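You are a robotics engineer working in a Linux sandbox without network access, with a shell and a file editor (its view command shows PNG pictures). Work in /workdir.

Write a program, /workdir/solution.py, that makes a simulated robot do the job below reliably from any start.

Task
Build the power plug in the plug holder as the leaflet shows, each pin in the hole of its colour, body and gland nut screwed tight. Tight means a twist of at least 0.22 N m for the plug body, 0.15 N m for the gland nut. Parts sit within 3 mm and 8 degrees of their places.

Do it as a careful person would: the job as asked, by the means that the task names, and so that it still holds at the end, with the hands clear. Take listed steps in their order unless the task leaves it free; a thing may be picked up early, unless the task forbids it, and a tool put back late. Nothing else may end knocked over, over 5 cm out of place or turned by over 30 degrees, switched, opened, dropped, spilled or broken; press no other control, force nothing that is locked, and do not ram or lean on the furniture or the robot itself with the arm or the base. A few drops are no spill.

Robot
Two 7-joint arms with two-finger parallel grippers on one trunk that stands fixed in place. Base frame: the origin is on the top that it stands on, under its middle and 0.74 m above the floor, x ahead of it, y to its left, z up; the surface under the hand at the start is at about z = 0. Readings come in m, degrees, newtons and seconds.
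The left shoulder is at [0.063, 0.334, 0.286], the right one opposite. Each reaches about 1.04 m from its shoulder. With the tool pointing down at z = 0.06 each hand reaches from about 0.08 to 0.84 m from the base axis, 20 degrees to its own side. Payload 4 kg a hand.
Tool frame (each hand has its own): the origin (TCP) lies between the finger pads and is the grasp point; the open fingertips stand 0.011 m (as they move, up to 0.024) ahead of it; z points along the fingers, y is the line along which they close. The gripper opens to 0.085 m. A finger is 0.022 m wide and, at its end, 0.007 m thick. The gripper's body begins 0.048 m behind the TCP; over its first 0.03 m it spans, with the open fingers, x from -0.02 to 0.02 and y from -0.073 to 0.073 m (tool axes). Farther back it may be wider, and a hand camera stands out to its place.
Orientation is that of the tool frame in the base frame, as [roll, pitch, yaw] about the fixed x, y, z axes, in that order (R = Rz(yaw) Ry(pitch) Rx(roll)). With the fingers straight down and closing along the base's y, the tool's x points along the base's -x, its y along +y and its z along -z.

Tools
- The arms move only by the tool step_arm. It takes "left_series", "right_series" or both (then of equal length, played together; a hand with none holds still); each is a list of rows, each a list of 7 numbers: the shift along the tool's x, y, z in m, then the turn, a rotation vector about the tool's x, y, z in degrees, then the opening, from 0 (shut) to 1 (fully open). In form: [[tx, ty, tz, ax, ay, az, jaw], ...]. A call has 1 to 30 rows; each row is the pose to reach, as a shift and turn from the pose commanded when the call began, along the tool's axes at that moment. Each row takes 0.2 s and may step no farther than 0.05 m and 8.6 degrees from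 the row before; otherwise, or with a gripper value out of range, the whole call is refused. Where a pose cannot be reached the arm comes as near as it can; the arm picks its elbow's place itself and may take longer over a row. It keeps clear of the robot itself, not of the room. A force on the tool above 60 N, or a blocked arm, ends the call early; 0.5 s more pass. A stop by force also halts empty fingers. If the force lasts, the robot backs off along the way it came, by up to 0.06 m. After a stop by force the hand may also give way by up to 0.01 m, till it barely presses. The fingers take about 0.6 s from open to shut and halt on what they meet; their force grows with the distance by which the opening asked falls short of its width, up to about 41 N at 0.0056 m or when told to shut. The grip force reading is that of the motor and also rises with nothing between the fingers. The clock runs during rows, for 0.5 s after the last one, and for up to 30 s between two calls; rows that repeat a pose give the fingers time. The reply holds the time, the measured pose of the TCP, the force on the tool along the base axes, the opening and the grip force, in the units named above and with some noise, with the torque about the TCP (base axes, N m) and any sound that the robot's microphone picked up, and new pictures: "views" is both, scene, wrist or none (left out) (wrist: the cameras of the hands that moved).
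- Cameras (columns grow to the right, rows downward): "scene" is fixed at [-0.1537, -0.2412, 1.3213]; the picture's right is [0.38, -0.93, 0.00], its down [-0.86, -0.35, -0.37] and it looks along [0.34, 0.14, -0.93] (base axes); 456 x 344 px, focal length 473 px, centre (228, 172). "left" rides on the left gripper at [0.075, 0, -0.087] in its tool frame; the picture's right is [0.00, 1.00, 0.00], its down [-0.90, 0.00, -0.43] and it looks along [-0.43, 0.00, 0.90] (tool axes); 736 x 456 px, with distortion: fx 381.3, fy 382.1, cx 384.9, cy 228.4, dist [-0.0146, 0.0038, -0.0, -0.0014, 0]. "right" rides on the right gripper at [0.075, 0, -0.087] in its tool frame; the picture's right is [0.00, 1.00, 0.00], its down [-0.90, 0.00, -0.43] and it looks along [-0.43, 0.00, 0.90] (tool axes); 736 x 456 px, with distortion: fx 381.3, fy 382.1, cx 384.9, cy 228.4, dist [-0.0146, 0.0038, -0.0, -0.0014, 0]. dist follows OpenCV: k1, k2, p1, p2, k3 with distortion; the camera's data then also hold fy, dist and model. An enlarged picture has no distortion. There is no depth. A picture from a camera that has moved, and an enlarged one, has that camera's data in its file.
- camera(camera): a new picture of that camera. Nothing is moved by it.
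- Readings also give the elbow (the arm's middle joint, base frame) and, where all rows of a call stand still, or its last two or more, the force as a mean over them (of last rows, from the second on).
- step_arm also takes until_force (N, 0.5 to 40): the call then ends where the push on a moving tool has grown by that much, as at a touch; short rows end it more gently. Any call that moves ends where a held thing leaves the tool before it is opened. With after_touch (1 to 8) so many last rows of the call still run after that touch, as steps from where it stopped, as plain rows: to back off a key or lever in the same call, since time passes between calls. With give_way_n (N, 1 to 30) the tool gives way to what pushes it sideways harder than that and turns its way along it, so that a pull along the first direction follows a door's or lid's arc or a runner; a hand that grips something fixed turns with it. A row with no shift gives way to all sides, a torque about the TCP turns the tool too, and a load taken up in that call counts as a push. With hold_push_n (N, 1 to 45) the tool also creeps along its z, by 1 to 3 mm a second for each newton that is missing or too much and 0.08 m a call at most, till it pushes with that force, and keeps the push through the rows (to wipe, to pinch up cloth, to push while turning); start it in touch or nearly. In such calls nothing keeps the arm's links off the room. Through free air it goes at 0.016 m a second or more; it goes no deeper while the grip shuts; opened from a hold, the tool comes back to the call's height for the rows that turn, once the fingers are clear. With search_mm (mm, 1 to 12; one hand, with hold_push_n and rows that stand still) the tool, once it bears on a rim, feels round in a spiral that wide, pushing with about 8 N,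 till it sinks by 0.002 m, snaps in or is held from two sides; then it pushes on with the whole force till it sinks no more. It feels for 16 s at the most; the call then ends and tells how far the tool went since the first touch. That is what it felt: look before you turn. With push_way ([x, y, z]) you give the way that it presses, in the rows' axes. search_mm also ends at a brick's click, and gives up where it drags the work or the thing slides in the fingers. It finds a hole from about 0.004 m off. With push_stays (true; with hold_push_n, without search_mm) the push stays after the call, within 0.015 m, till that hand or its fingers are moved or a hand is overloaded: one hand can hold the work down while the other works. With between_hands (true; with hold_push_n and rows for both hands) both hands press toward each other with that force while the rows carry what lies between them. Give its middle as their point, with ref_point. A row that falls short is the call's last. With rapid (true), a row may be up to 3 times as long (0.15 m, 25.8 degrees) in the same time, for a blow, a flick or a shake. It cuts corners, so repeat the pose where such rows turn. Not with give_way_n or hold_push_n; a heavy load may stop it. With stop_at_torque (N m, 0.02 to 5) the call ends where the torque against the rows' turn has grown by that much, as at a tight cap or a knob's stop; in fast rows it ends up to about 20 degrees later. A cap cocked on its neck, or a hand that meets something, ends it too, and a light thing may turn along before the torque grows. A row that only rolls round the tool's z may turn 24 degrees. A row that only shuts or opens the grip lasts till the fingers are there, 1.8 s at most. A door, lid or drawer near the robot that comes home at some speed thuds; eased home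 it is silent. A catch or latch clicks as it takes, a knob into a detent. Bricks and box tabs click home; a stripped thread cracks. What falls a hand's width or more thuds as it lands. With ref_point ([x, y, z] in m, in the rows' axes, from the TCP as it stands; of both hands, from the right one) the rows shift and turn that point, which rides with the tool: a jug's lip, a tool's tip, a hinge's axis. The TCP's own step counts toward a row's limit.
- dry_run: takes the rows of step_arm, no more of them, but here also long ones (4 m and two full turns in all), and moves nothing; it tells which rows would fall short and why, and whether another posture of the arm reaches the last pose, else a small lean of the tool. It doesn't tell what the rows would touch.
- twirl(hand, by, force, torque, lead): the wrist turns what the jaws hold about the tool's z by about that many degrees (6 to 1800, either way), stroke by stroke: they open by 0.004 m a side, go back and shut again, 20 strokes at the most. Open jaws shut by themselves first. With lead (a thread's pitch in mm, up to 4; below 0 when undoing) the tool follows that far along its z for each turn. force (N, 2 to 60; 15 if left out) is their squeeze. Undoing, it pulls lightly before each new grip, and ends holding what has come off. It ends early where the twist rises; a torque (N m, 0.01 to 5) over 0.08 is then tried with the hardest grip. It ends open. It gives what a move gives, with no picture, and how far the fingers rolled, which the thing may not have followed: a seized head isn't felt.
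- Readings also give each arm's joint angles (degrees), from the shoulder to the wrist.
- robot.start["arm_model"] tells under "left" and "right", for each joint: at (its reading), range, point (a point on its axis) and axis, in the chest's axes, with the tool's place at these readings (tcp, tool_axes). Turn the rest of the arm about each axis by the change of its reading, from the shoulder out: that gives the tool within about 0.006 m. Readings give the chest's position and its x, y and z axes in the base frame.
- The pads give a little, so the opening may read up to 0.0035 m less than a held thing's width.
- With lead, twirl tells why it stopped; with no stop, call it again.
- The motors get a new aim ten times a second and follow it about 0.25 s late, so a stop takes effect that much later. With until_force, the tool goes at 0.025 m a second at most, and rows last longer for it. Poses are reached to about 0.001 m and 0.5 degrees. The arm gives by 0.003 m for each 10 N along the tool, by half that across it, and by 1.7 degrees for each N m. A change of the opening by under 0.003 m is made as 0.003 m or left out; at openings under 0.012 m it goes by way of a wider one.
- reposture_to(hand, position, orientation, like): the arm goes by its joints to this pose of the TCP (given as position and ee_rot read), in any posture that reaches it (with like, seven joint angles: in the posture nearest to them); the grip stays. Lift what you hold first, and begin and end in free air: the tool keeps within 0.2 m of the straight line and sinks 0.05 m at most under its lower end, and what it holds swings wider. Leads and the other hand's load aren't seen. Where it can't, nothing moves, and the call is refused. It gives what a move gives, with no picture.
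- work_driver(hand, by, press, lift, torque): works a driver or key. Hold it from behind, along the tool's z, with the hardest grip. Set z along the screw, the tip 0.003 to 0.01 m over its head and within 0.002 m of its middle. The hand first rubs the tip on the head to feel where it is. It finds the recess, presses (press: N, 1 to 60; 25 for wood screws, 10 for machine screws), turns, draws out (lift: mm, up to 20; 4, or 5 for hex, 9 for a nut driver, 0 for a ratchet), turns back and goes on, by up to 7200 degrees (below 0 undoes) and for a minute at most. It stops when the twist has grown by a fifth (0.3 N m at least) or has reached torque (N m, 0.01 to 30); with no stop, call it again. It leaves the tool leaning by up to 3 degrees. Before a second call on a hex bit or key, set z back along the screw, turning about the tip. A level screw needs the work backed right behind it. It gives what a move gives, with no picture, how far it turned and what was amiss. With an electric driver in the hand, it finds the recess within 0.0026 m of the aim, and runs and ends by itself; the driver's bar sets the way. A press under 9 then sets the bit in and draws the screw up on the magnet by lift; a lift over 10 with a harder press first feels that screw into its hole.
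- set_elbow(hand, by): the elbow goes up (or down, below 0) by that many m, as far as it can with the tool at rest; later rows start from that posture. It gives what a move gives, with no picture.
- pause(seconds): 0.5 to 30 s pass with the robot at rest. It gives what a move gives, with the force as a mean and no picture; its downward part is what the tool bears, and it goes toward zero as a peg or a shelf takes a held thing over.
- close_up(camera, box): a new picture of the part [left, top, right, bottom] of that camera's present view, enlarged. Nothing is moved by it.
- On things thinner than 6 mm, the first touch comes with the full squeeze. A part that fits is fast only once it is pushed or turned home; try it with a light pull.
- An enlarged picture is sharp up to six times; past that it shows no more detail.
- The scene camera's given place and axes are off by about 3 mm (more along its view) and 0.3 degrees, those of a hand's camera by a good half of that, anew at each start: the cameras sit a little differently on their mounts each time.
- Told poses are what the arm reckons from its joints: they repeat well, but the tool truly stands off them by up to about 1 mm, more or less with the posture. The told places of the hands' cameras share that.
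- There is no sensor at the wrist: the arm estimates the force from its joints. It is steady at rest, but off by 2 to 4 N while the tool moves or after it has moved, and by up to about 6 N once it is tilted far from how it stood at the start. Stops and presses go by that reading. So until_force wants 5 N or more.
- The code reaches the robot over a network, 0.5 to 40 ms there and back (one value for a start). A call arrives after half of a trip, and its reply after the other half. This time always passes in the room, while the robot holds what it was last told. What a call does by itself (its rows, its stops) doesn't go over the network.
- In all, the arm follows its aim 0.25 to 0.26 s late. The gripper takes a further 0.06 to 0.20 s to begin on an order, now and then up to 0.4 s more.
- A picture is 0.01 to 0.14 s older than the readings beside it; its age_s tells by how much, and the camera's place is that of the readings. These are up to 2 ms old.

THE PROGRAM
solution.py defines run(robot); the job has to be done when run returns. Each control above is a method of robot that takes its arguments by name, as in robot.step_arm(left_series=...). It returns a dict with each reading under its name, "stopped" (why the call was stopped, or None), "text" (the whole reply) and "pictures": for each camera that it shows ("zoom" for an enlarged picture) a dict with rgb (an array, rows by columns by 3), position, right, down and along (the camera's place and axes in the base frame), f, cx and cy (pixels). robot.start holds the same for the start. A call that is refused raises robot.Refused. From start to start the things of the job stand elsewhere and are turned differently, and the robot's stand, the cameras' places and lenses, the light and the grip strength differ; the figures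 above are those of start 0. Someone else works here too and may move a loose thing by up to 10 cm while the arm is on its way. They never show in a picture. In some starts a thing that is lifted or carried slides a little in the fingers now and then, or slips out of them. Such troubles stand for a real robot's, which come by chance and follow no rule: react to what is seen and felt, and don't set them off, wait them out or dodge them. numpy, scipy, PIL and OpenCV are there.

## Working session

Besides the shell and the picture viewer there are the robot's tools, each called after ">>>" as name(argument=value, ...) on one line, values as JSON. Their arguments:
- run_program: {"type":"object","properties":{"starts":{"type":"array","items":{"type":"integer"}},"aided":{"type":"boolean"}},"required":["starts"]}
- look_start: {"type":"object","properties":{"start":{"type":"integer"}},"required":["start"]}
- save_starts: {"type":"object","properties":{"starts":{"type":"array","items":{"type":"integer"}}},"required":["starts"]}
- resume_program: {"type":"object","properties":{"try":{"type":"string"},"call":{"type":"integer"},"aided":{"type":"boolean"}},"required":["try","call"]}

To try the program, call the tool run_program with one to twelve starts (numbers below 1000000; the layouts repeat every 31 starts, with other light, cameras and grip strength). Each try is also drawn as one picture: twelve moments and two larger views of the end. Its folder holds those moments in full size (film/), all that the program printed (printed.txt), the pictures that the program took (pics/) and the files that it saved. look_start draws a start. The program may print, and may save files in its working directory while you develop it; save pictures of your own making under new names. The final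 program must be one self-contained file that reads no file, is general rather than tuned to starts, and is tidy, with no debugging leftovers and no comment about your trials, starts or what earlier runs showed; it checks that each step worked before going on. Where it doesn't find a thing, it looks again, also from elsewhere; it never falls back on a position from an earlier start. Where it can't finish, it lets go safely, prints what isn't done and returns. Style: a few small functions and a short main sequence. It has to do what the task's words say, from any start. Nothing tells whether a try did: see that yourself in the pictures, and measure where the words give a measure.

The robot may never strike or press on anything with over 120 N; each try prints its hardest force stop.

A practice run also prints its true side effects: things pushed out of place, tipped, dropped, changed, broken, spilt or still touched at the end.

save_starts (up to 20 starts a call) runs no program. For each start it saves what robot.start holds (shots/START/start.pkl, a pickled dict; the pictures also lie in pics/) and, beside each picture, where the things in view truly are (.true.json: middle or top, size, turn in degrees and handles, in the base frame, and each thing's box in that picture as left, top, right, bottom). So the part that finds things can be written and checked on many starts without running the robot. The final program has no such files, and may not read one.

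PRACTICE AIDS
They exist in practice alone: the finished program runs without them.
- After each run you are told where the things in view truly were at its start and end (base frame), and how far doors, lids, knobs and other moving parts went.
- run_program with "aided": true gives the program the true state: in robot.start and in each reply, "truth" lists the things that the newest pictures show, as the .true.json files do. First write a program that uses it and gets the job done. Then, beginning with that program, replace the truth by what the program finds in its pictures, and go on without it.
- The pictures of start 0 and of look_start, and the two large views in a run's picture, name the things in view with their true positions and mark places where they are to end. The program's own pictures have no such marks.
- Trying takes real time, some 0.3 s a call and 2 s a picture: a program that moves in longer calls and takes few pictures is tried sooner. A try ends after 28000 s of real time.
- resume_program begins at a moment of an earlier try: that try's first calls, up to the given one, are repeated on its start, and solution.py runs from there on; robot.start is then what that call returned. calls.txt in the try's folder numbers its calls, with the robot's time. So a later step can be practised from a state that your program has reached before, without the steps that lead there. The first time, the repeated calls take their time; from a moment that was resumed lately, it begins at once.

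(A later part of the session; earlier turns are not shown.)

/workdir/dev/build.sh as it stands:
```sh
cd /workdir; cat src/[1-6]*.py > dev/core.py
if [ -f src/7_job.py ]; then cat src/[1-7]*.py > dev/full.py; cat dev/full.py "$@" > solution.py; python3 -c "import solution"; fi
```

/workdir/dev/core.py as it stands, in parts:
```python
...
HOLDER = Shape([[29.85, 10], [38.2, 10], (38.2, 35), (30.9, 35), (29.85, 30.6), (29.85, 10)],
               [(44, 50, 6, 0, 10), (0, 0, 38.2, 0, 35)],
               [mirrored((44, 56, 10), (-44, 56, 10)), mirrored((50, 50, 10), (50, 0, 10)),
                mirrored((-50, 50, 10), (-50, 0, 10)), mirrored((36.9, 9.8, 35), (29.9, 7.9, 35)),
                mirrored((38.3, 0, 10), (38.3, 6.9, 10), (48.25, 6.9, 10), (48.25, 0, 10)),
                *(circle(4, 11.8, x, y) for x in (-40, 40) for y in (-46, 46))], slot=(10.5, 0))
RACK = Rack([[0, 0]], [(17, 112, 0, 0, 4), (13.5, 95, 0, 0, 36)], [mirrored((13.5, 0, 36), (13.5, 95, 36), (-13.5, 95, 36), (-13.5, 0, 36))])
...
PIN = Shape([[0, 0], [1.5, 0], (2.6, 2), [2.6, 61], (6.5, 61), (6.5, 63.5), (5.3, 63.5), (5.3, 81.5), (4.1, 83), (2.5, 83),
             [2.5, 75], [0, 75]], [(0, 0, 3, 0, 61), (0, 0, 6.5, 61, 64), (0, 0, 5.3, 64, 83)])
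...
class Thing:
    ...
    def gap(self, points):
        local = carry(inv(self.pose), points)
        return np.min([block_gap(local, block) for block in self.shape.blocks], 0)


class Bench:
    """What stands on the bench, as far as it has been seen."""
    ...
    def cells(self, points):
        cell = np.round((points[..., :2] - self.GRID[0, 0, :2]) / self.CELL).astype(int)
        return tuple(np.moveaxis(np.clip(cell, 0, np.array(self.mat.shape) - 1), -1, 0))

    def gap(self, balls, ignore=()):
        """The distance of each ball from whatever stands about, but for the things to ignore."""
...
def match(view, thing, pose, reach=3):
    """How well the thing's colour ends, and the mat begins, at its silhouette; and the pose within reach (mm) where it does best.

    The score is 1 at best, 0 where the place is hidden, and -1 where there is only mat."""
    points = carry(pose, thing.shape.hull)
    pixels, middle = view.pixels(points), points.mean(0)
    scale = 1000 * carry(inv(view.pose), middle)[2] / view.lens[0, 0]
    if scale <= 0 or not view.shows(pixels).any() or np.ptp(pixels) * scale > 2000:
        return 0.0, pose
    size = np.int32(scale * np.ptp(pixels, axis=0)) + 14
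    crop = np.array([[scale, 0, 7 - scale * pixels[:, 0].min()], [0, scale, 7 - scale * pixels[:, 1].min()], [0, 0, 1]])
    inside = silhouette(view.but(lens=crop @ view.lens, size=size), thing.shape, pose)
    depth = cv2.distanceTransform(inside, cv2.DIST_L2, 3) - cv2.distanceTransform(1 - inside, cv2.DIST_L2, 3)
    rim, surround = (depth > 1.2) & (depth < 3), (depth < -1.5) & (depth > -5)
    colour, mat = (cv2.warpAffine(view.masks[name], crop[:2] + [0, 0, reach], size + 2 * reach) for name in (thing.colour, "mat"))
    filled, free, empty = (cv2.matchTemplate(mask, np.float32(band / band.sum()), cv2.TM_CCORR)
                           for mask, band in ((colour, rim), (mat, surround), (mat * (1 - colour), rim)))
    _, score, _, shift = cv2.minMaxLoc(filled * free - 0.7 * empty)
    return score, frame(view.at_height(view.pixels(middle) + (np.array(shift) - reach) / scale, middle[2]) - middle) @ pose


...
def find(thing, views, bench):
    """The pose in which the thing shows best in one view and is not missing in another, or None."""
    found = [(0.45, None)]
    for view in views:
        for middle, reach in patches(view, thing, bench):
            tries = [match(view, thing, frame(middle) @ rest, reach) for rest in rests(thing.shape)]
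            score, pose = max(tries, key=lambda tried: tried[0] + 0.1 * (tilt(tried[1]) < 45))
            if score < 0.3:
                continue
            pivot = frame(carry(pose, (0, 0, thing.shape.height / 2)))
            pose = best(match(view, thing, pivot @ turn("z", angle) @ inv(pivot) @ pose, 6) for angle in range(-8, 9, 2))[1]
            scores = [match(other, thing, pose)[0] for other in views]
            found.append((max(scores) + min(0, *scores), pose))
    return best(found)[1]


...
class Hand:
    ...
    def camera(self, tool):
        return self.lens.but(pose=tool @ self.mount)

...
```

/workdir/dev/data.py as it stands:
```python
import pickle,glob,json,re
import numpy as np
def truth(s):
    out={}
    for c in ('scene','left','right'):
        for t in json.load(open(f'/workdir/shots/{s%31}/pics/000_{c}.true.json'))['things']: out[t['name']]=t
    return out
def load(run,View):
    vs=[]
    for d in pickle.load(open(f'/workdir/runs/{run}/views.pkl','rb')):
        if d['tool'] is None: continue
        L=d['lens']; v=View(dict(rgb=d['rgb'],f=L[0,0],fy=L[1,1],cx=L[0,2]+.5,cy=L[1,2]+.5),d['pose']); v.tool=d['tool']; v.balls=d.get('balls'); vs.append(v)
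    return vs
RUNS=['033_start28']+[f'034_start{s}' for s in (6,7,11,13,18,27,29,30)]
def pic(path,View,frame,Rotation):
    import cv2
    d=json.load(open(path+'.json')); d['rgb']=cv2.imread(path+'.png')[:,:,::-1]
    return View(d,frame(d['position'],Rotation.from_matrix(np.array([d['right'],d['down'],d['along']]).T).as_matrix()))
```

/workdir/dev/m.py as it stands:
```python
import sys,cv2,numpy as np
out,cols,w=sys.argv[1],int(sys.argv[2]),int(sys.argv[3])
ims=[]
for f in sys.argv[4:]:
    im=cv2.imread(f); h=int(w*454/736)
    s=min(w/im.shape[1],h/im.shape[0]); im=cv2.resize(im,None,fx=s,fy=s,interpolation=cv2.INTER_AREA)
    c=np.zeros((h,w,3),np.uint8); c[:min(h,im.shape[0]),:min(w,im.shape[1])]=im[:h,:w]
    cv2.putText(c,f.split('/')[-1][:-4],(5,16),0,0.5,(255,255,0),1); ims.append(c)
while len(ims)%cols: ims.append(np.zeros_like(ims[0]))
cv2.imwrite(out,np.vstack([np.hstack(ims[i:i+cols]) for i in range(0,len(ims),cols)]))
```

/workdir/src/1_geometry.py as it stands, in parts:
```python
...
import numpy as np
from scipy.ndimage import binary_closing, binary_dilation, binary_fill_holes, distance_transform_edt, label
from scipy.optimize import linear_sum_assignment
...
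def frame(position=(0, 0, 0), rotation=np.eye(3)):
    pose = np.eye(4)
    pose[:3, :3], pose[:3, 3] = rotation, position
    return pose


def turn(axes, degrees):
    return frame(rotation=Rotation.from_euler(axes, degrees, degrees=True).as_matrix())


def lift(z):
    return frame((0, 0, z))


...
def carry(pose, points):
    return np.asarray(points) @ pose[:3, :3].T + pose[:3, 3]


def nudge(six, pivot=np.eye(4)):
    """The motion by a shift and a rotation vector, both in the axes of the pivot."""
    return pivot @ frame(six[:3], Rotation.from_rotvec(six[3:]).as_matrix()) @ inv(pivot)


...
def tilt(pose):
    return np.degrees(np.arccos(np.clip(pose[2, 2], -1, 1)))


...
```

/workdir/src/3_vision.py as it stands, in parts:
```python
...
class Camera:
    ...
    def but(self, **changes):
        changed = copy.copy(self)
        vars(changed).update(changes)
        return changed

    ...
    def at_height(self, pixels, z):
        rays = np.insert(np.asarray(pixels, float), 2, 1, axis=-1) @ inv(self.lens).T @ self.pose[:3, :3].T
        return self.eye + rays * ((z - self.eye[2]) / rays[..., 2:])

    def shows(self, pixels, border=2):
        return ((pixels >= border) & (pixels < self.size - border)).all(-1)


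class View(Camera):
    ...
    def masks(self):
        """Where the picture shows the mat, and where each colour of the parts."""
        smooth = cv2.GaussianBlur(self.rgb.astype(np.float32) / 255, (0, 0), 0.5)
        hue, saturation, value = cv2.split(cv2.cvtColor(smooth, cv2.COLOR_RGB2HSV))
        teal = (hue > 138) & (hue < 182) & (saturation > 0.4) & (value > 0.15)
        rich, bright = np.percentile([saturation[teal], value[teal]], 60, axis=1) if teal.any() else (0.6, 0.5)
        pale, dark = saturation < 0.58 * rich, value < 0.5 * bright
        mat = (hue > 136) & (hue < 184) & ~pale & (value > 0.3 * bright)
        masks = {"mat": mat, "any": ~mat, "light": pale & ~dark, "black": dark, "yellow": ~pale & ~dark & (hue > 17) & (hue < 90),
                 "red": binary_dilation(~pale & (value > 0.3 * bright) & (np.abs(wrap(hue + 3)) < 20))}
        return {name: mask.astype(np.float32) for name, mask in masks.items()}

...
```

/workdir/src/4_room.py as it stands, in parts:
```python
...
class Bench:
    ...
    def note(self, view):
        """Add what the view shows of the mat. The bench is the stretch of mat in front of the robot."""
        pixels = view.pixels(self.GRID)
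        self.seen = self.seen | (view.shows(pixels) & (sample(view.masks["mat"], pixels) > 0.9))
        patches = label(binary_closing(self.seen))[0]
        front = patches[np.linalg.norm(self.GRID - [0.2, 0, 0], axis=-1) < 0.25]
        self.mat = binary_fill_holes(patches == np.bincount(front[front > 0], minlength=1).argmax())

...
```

View /workdir/dev/a.png

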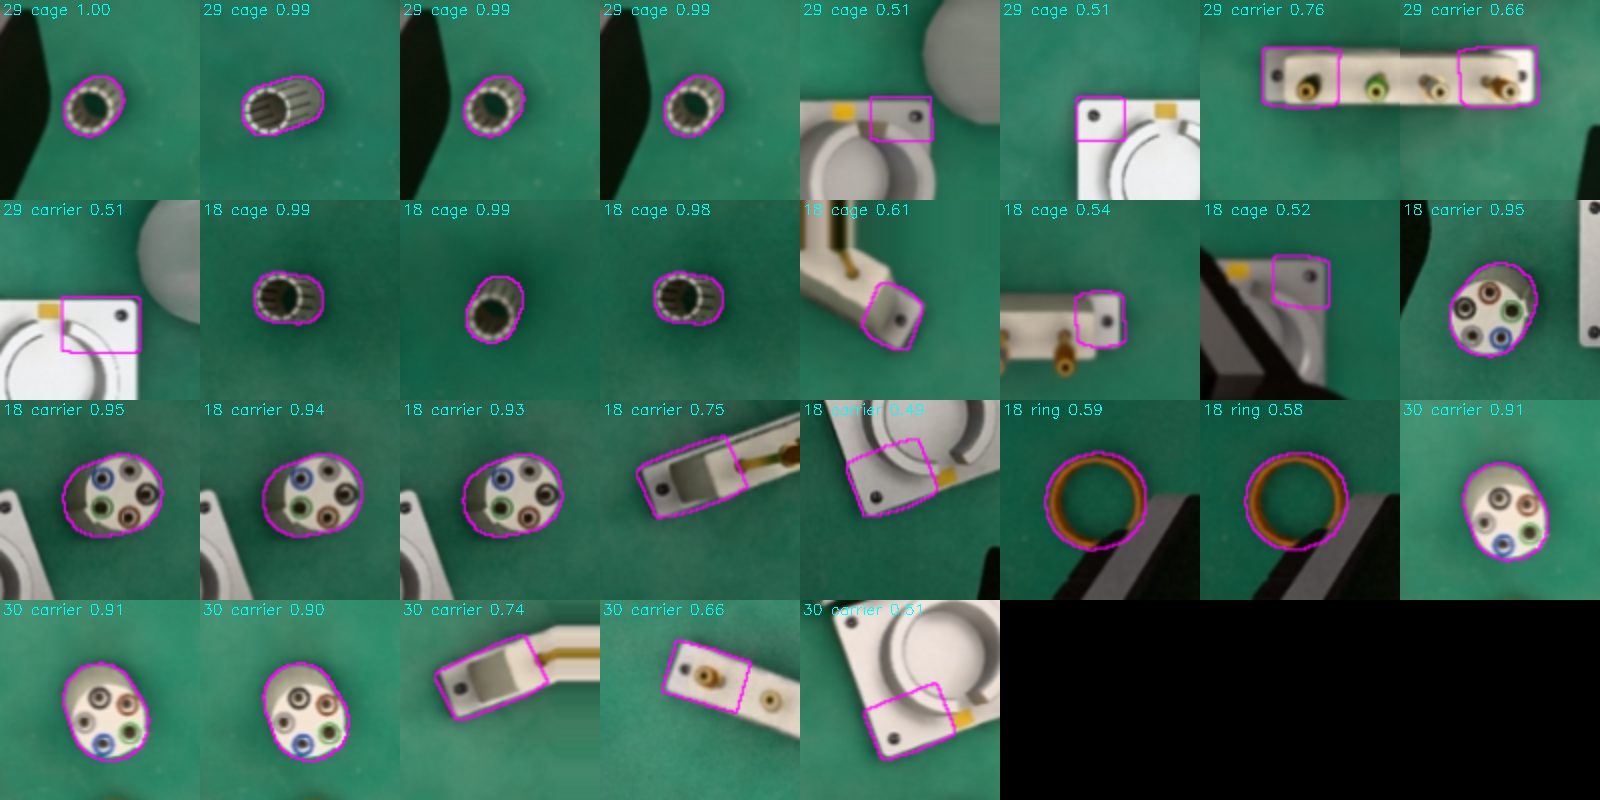

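```bash
cd /workdir; cat > src/5_finding.py <<'E'


# ---------------------------------------------------------------- finding things on the mat

def silhouette(camera, shape, pose):
    mask = np.zeros(camera.size[::-1], np.uint8)
    for hull in shape.hulls:
        corners = np.clip(camera.pixels(carry(pose, hull)), -3000, 3000)
        cv2.fillConvexPoly(mask, cv2.convexHull(np.int32(16 * corners)), 1, shift=4)
    return mask


def match(view, thing, pose, reach=3, grain=1):
    """How well the thing's colour gives way to the mat at its silhouette, and the pose within reach where it does best.

    Reach and grain are in mm. The score is 1 at best, 0 where the place is hidden, and below 0 where there is only mat."""
    points = carry(pose, thing.shape.hull)
    pixels, middle, reach = view.pixels(points), points.mean(0), reach // grain
    scale = view.pixel_size(middle) / grain
    if scale <= 0 or not view.shows(pixels).any() or np.ptp(pixels) * scale > 2000:
        return 0.0, pose
    size = np.int32(scale * np.ptp(pixels, axis=0)) + 14
    crop = np.array([[scale, 0, 7 - scale * pixels[:, 0].min()], [0, scale, 7 - scale * pixels[:, 1].min()], [0, 0, 1]])
    inside = silhouette(view.but(lens=crop @ view.lens, size=size), thing.shape, pose)
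    depth = grain * (cv2.distanceTransform(inside, cv2.DIST_L2, 3) - cv2.distanceTransform(1 - inside, cv2.DIST_L2, 3))
    rim, surround = (depth > 1.2) & (depth < 3), (depth < -1.5) & (depth > -5)
    colour, mat = (cv2.warpAffine(view.masks[name], crop[:2] + [0, 0, reach], size + 2 * reach) for name in (thing.colour, "mat"))
    filled, free, empty = (cv2.matchTemplate(mask, np.float32(band / band.sum()), cv2.TM_CCORR)
                           for mask, band in ((colour, rim), (mat, surround), (mat * (1 - colour), rim)))
    _, score, _, shift = cv2.minMaxLoc(filled * free - 0.7 * empty)
    return score, frame(view.at_height(view.pixels(middle) + (np.array(shift) - reach) / scale, middle[2]) - middle) @ pose


def patches(view, thing, others, bench):
    """The middle, and the doubt about it (mm), of each patch of the thing's colour that the others don't explain."""
    mask = np.uint8(view.masks[thing.colour])
    for other in others:
        mask[binary_dilation(silhouette(view, other.shape, other.pose), iterations=2)] = 0
    off_mat, size = Bench.CELL * distance_transform_edt(~bench.mat), 1000 * np.ptp(thing.shape.hull, axis=0).max()
    for left, top, width, height, area in cv2.connectedComponentsWithStats(mask)[2][1:]:
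        middle = view.at_height([left + width / 2, top + height / 2], 0.015)
        scale = view.pixel_size(middle)
        extent = scale * max(width, height)
        if 0.5 * size < extent < 2.5 * size + 30 and area * scale ** 2 > 4 * size and off_mat[bench.cells(middle)] < 0.07:
            yield middle * [1, 1, 0], int(min(10 + abs(extent - size) / 2, 70))


def laid(shape):
    """The pose of a shape that lies on its side, along x."""
    return lift(shape.radius) @ turn("y", 90) @ lift(-shape.height / 2)


def rests(shape):
    """The poses in which a shape can rest on the mat at the origin."""
    spins = [turn("z", angle) for angle in range(0, 360, 15)]
    if shape in (HOLDER, RACK):
        return spins[:12]
    return spins[:shape is not PIN] + [spin @ laid(shape) for spin in spins if shape.height > shape.radius]


def find(thing, views, bench, least=0.6):
    """The pose in which the thing shows best in one view and is not missing in another, or None."""
    found = [(least, None)]
    others = [other for other in bench.things if other is not thing and other.pose is not None]
    for view in views:
        for middle, reach in patches(view, thing, others, bench):
            guesses = [match(view, thing, frame(middle) @ rest, reach, grain=2) for rest in rests(thing.shape)]
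            for score, pose in (guesses[0], best(guesses)):
                pivot = frame(carry(pose, (0, 0, thing.shape.height / 2)))
                if score > 0.15 and all(other.gap(pivot[:3, 3]) > 0.004 for other in others):
                    pose = best(match(view, thing, nudge([0, 0, 0, 0, 0, angle], pivot) @ pose, 6) for angle in np.arange(-4, 5) / 30)[1]
                    scores = [match(other, thing, pose)[0] for other in views]
                    found.append((max(scores) + min(0, *scores) + 0.04 * (tilt(pose) < 45), pose))
    return best(found)[1]


def best(results):
    return max(results, key=lambda result: result[0])
E
python3 - <<'E'
p='/workdir/src/3_vision.py'; s=open(p).read()
s=s.replace('''    def shows(self''','''    def pixel_size(self, point):
        """In mm, at the point."""
        return 1000 * (point - self.eye) @ self.pose[:3, 2] / self.lens[0, 0]

    def shows(self''')
open(p,'w').write(s)
E
sh dev/build.sh; python3 dev/t4.py; python3 dev/m.py dev/a.png 3 600 /tmp/map*.png
```

```text
28 older 0.82/0.00 e-1 y0 | rack 0.81/0.31 e-1 y0 |  cage 1.03/0.52 e2 |  body 0.87/0.35 e5L | shell 0.82/0.00 e3 | rrier 0.95/0.39 e5 | ainer 0.98/0.00 e2 |  ring 0.99/0.00 e2 | ommet 0.61/0.25 e3L | d nut 0.94/0.00 e2 9s
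6 older 1.03/0.29 e-1 y0 | rack 0.93/0.49 e-1 y0 |  cage 1.04/0.52 e2 |  body NONE 0.43 | shell 0.83/0.00 e1 | rrier 0.96/0.42 e2 | ainer 0.87/0.00 e1 |  ring NONE 0.00 | ommet 1.01/0.01 e2 | d nut 0.82/0.00 e1 10s
7 older 1.03/0.30 e-1 y0 | rack 0.98/0.48 e-1 y0 |  cage 1.04/0.43 e1 |  body NONE 0.34 | shell 0.90/0.00 e3 | rrier 1.01/0.49 e3 | ainer NONE 0.49 |  ring 0.97/0.00 e3 | ommet 0.63/0.28 e0L | d nut 0.90/0.00 e1 10s
11 older 1.03/0.31 e-1 y0 | rack 0.90/0.49 e-1 y0 |  cage 1.03/0.43 e2 |  body 0.64/0.33 e2L | shell 0.84/0.00 e3 | rrier 0.97/0.44 e1 | ainer 0.73/0.00 e1 |  ring 0.99/0.00 e2 | ommet 0.91/0.39 e2 | d nut 0.96/0.00 e1 10s
13 older 0.90/0.00 e-1 y0 | rack 0.88/0.41 e-1 y0 |  cage 1.01/0.44 e3 |  body 0.85/0.35 e1L | shell NONE 0.58 | rrier 0.94/0.38 e-1 | ainer 0.72/0.21 e2 |  ring 0.71/0.00 e1 | ommet NONE 0.59 | d nut 0.82/0.31 e2 9s
18 older 1.02/0.31 e-1 y0 | rack 0.94/0.53 e-1 y0 |  cage 1.03/0.47 e-1 |  body 0.96/0.35 e1L | shell 0.84/0.00 e1 | rrier 0.99/0.39 e2 | ainer 0.93/0.27 e0 |  ring 0.62/0.00 e1 | ommet 0.90/0.19 e2 | d nut 1.00/0.00 e1 9s
27 older 0.80/0.30 e-1 y0 | rack 0.75/0.31 e-1 y0 |  cage 1.03/0.45 e1 |  body 0.90/0.32 e2L | shell NONE 0.00 | rrier 0.97/0.35 e1 | ainer NONE 0.00 |  ring 0.95/0.00 e1 | ommet 0.93/0.30 e2 | d nut 0.91/0.00 e2 8s
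29 older 1.00/0.33 e-1 y0 | rack 0.98/0.38 e-1 y0 |  cage 1.03/0.52 e1 |  body NONE 0.34 | shell 0.82/0.00 e3 | rrier NONE 0.43 | ainer 0.95/0.28 e1 |  ring 0.99/0.00 e1 | ommet 0.98/0.17 e0 | d nut 0.88/0.00 e1 8s
30 older 0.88/0.00 e-1 y0 | rack 0.99/0.52 e-1 y0 |  cage 1.03/0.52 e1 |  body 0.77/0.49 e1L | shell 0.93/0.00 e4 | rrier 0.95/0.39 e1 | ainer 0.88/0.26 e2 |  ring 0.94/0.00 e2 | ommet 0.95/-0.37 e1 | d nut 0.92/0.00 e1 9s
```

View /workdir/dev/a.png

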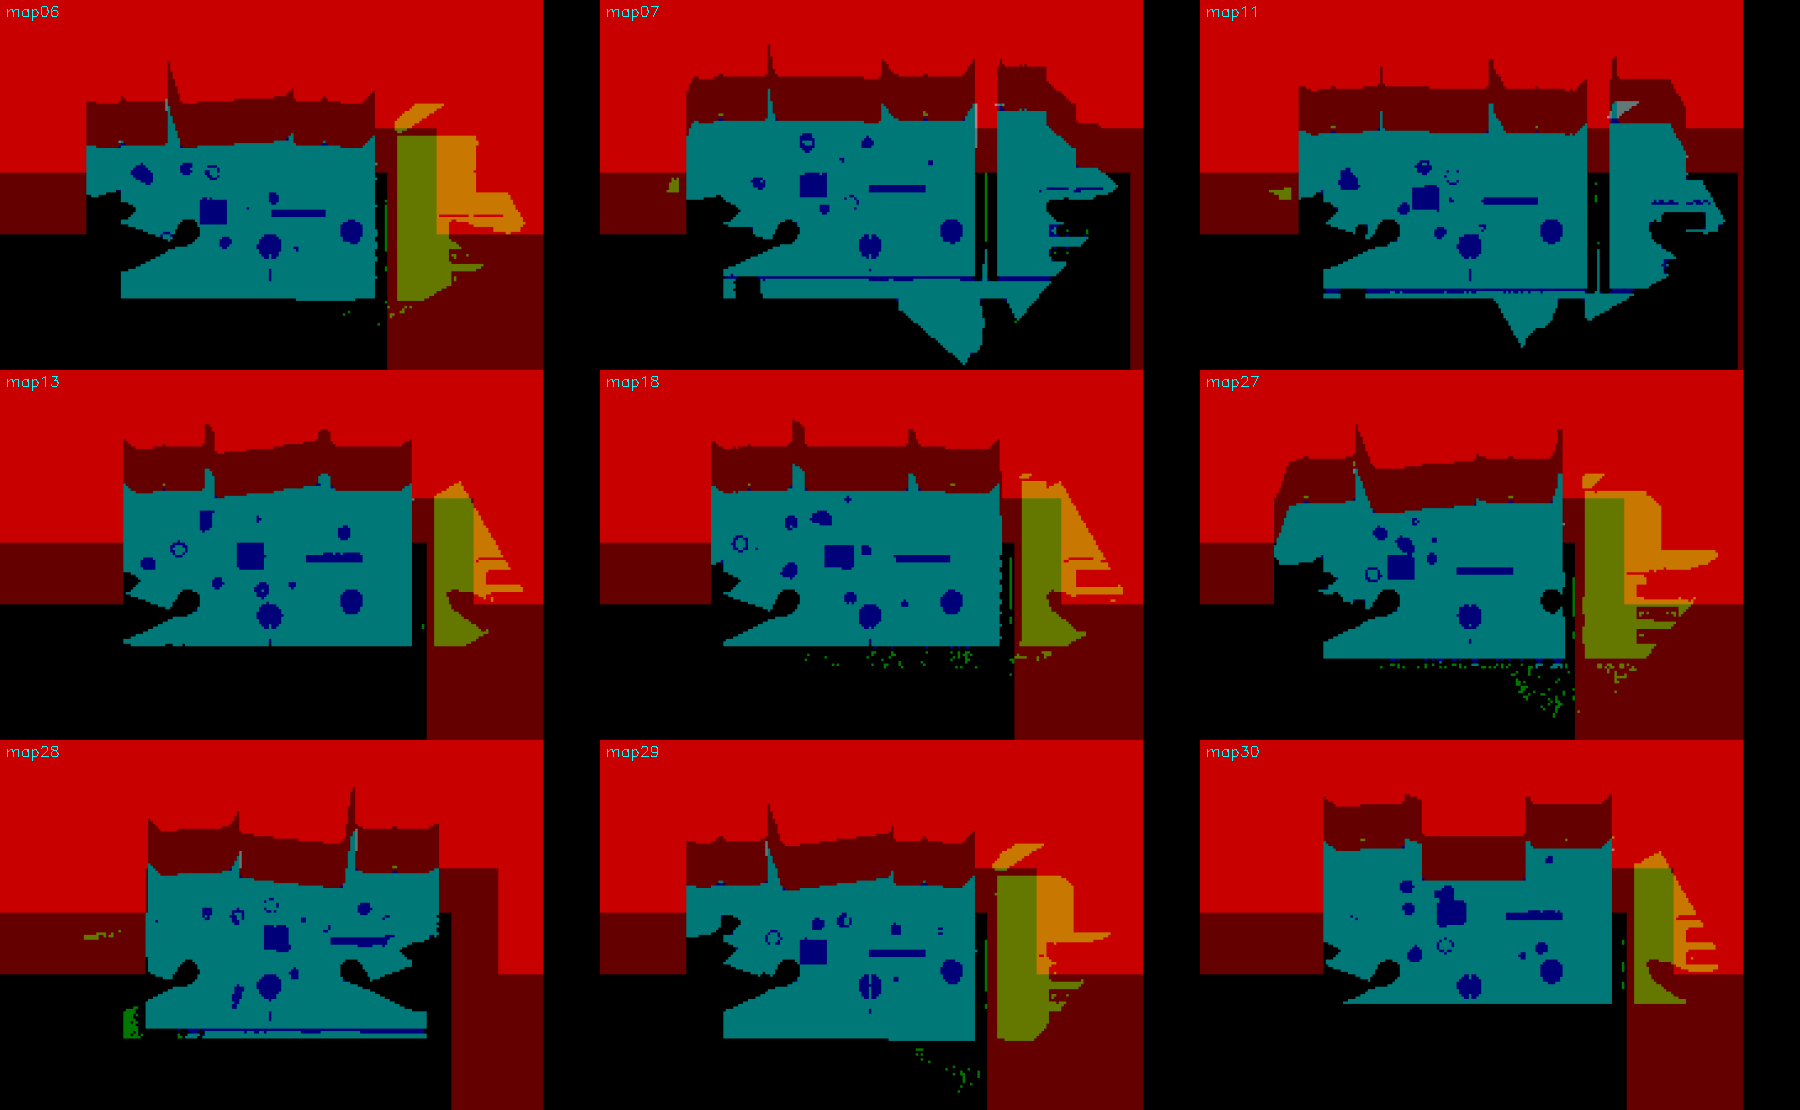

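```bash
cd /workdir; python3 - <<'E'
p='/workdir/src/3_vision.py'; s=open(p).read()
s=s.replace('''        teal = (hue > 138) & (hue < 182) & (saturation > 0.4) & (value > 0.15)
        rich, bright = np.percentile([saturation[teal], value[teal]], 60, axis=1) if teal.any() else (0.6, 0.5)
''','''        teal = (hue > 138) & (hue < 182) & (saturation > 0.4) & (value > 0.15)
        tint, rich, bright = np.percentile([hue[teal], saturation[teal], value[teal]], 60, axis=1) if teal.any() else (160, 0.6, 0.5)
''').replace("mat = (hue > 136) & (hue < 184) & ~pale","mat = (np.abs(hue - tint) < 15) & ~pale")
open(p,'w').write(s)
p='/workdir/src/5_finding.py'; s=open(p).read()
s=s.replace("depth = grain * (cv2.distanceTransform(inside, cv2.DIST_L2, 3) - cv2.distanceTransform(1 - inside, cv2.DIST_L2, 3))","depth = cv2.distanceTransform(inside, cv2.DIST_L2, 3) - cv2.distanceTransform(1 - inside, cv2.DIST_L2, 3)")
open(p,'w').write(s)
p='/workdir/src/4_room.py'; s=open(p).read()
s=s.replace("label(binary_closing(self.seen))[0]","label(binary_opening(self.seen))[0]").replace("binary_fill_holes(patches == np.bincount(front[front > 0], minlength=1).argmax())","binary_fill_holes(self.seen & binary_dilation(patches == np.bincount(front[front > 0], minlength=1).argmax()))")
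open(p,'w').write(s)
p='/workdir/src/1_geometry.py'; s=open(p).read()
s=s.replace("binary_closing, binary_dilation, binary_fill_holes","binary_dilation, binary_fill_holes, binary_opening")
open(p,'w').write(s)
E
sh dev/build.sh; python3 dev/t4.py; python3 dev/m.py dev/a.png 3 400 /tmp/map*.png
```

```text
28 older 0.81/0.09 e-1 y0 | rack 0.79/0.51 e-1 y0 |  cage 1.03/0.52 e2 |  body 0.98/0.33 e2L | shell 0.81/0.00 e3 | rrier 0.95/0.40 e5 | ainer 0.90/0.17 e3 |  ring 0.96/0.00 e2 | ommet 0.91/0.34 e2 | d nut 0.93/0.00 e2 8s
6 older 1.03/0.29 e-1 y0 | rack 0.92/0.49 e-1 y0 |  cage 1.04/0.52 e2 |  body NONE 0.43 | shell 0.83/0.00 e1 | rrier 0.96/0.44 e2 | ainer 0.77/0.00 e1 |  ring NONE 0.19 | ommet 1.01/-0.02 e2 | d nut 0.82/0.00 e1 9s
7 older 1.03/0.30 e-1 y0 | rack 0.98/0.48 e-1 y0 |  cage 1.04/0.58 e1 |  body NONE 0.33 | shell 0.91/0.00 e3 | rrier 1.01/0.49 e3 | ainer NONE 0.45 |  ring 0.93/-0.03 e3 | ommet 0.86/0.24 e1 | d nut 0.90/0.00 e1 8s
11 older 1.03/0.31 e-1 y0 | rack 0.89/0.49 e-1 y0 |  cage 1.03/0.42 e2 |  body 0.64/0.33 e2L | shell 0.83/0.00 e2 | rrier 0.97/0.44 e2 | ainer 0.66/0.12 e1 |  ring 0.92/0.00 e2 | ommet 0.91/0.34 e2 | d nut 0.96/0.00 e1 8s
13 older 0.95/0.34 e-1 y0 | rack 0.88/0.41 e-1 y0 |  cage 1.02/0.43 e0 |  body 0.89/0.34 e1L | shell NONE 0.58 | rrier 0.96/0.38 e-1 | ainer 0.75/0.32 e2 |  ring 0.76/0.26 e2 | ommet 0.73/0.34 e2 | d nut 0.84/0.30 e1 9s
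18 older 1.02/0.31 e-1 y0 | rack 0.94/0.54 e-1 y0 |  cage 1.03/0.43 e-1 |  body 0.96/0.32 e1L | shell 0.84/0.00 e1 | rrier 0.99/0.39 e2 | ainer 0.87/0.25 e0 |  ring 0.61/0.00 e1 | ommet 0.91/0.20 e2 | d nut 0.99/0.00 e1 9s
27 older 0.80/0.30 e-1 y0 | rack 0.74/0.46 e-1 y0 |  cage 1.03/0.45 e1 |  body 0.90/0.32 e2L | shell NONE 0.00 | rrier 0.97/0.35 e1 | ainer NONE 0.16 |  ring 0.90/0.00 e1 | ommet 0.93/0.30 e2 | d nut 0.90/0.00 e2 7s
29 older 1.00/0.33 e-1 y0 | rack 0.98/0.49 e-1 y0 |  cage 1.04/0.47 e1 |  body NONE 0.33 | shell 0.81/0.00 e2 | rrier NONE 0.43 | ainer 0.86/0.26 e1 |  ring 0.92/0.20 e1 | ommet 0.99/0.16 e0 | d nut 0.86/0.00 e1 9s
30 older 0.88/0.03 e-1 y0 | rack 0.99/0.52 e-1 y0 |  cage 1.03/0.50 e1 |  body 0.78/0.34 e2L | shell 0.93/0.00 e1 | rrier 0.95/0.39 e1 | ainer 0.83/0.09 e2 |  ring 0.87/0.00 e2 | ommet 0.95/-0.37 e1 | d nut 0.90/0.00 e1 8s
```

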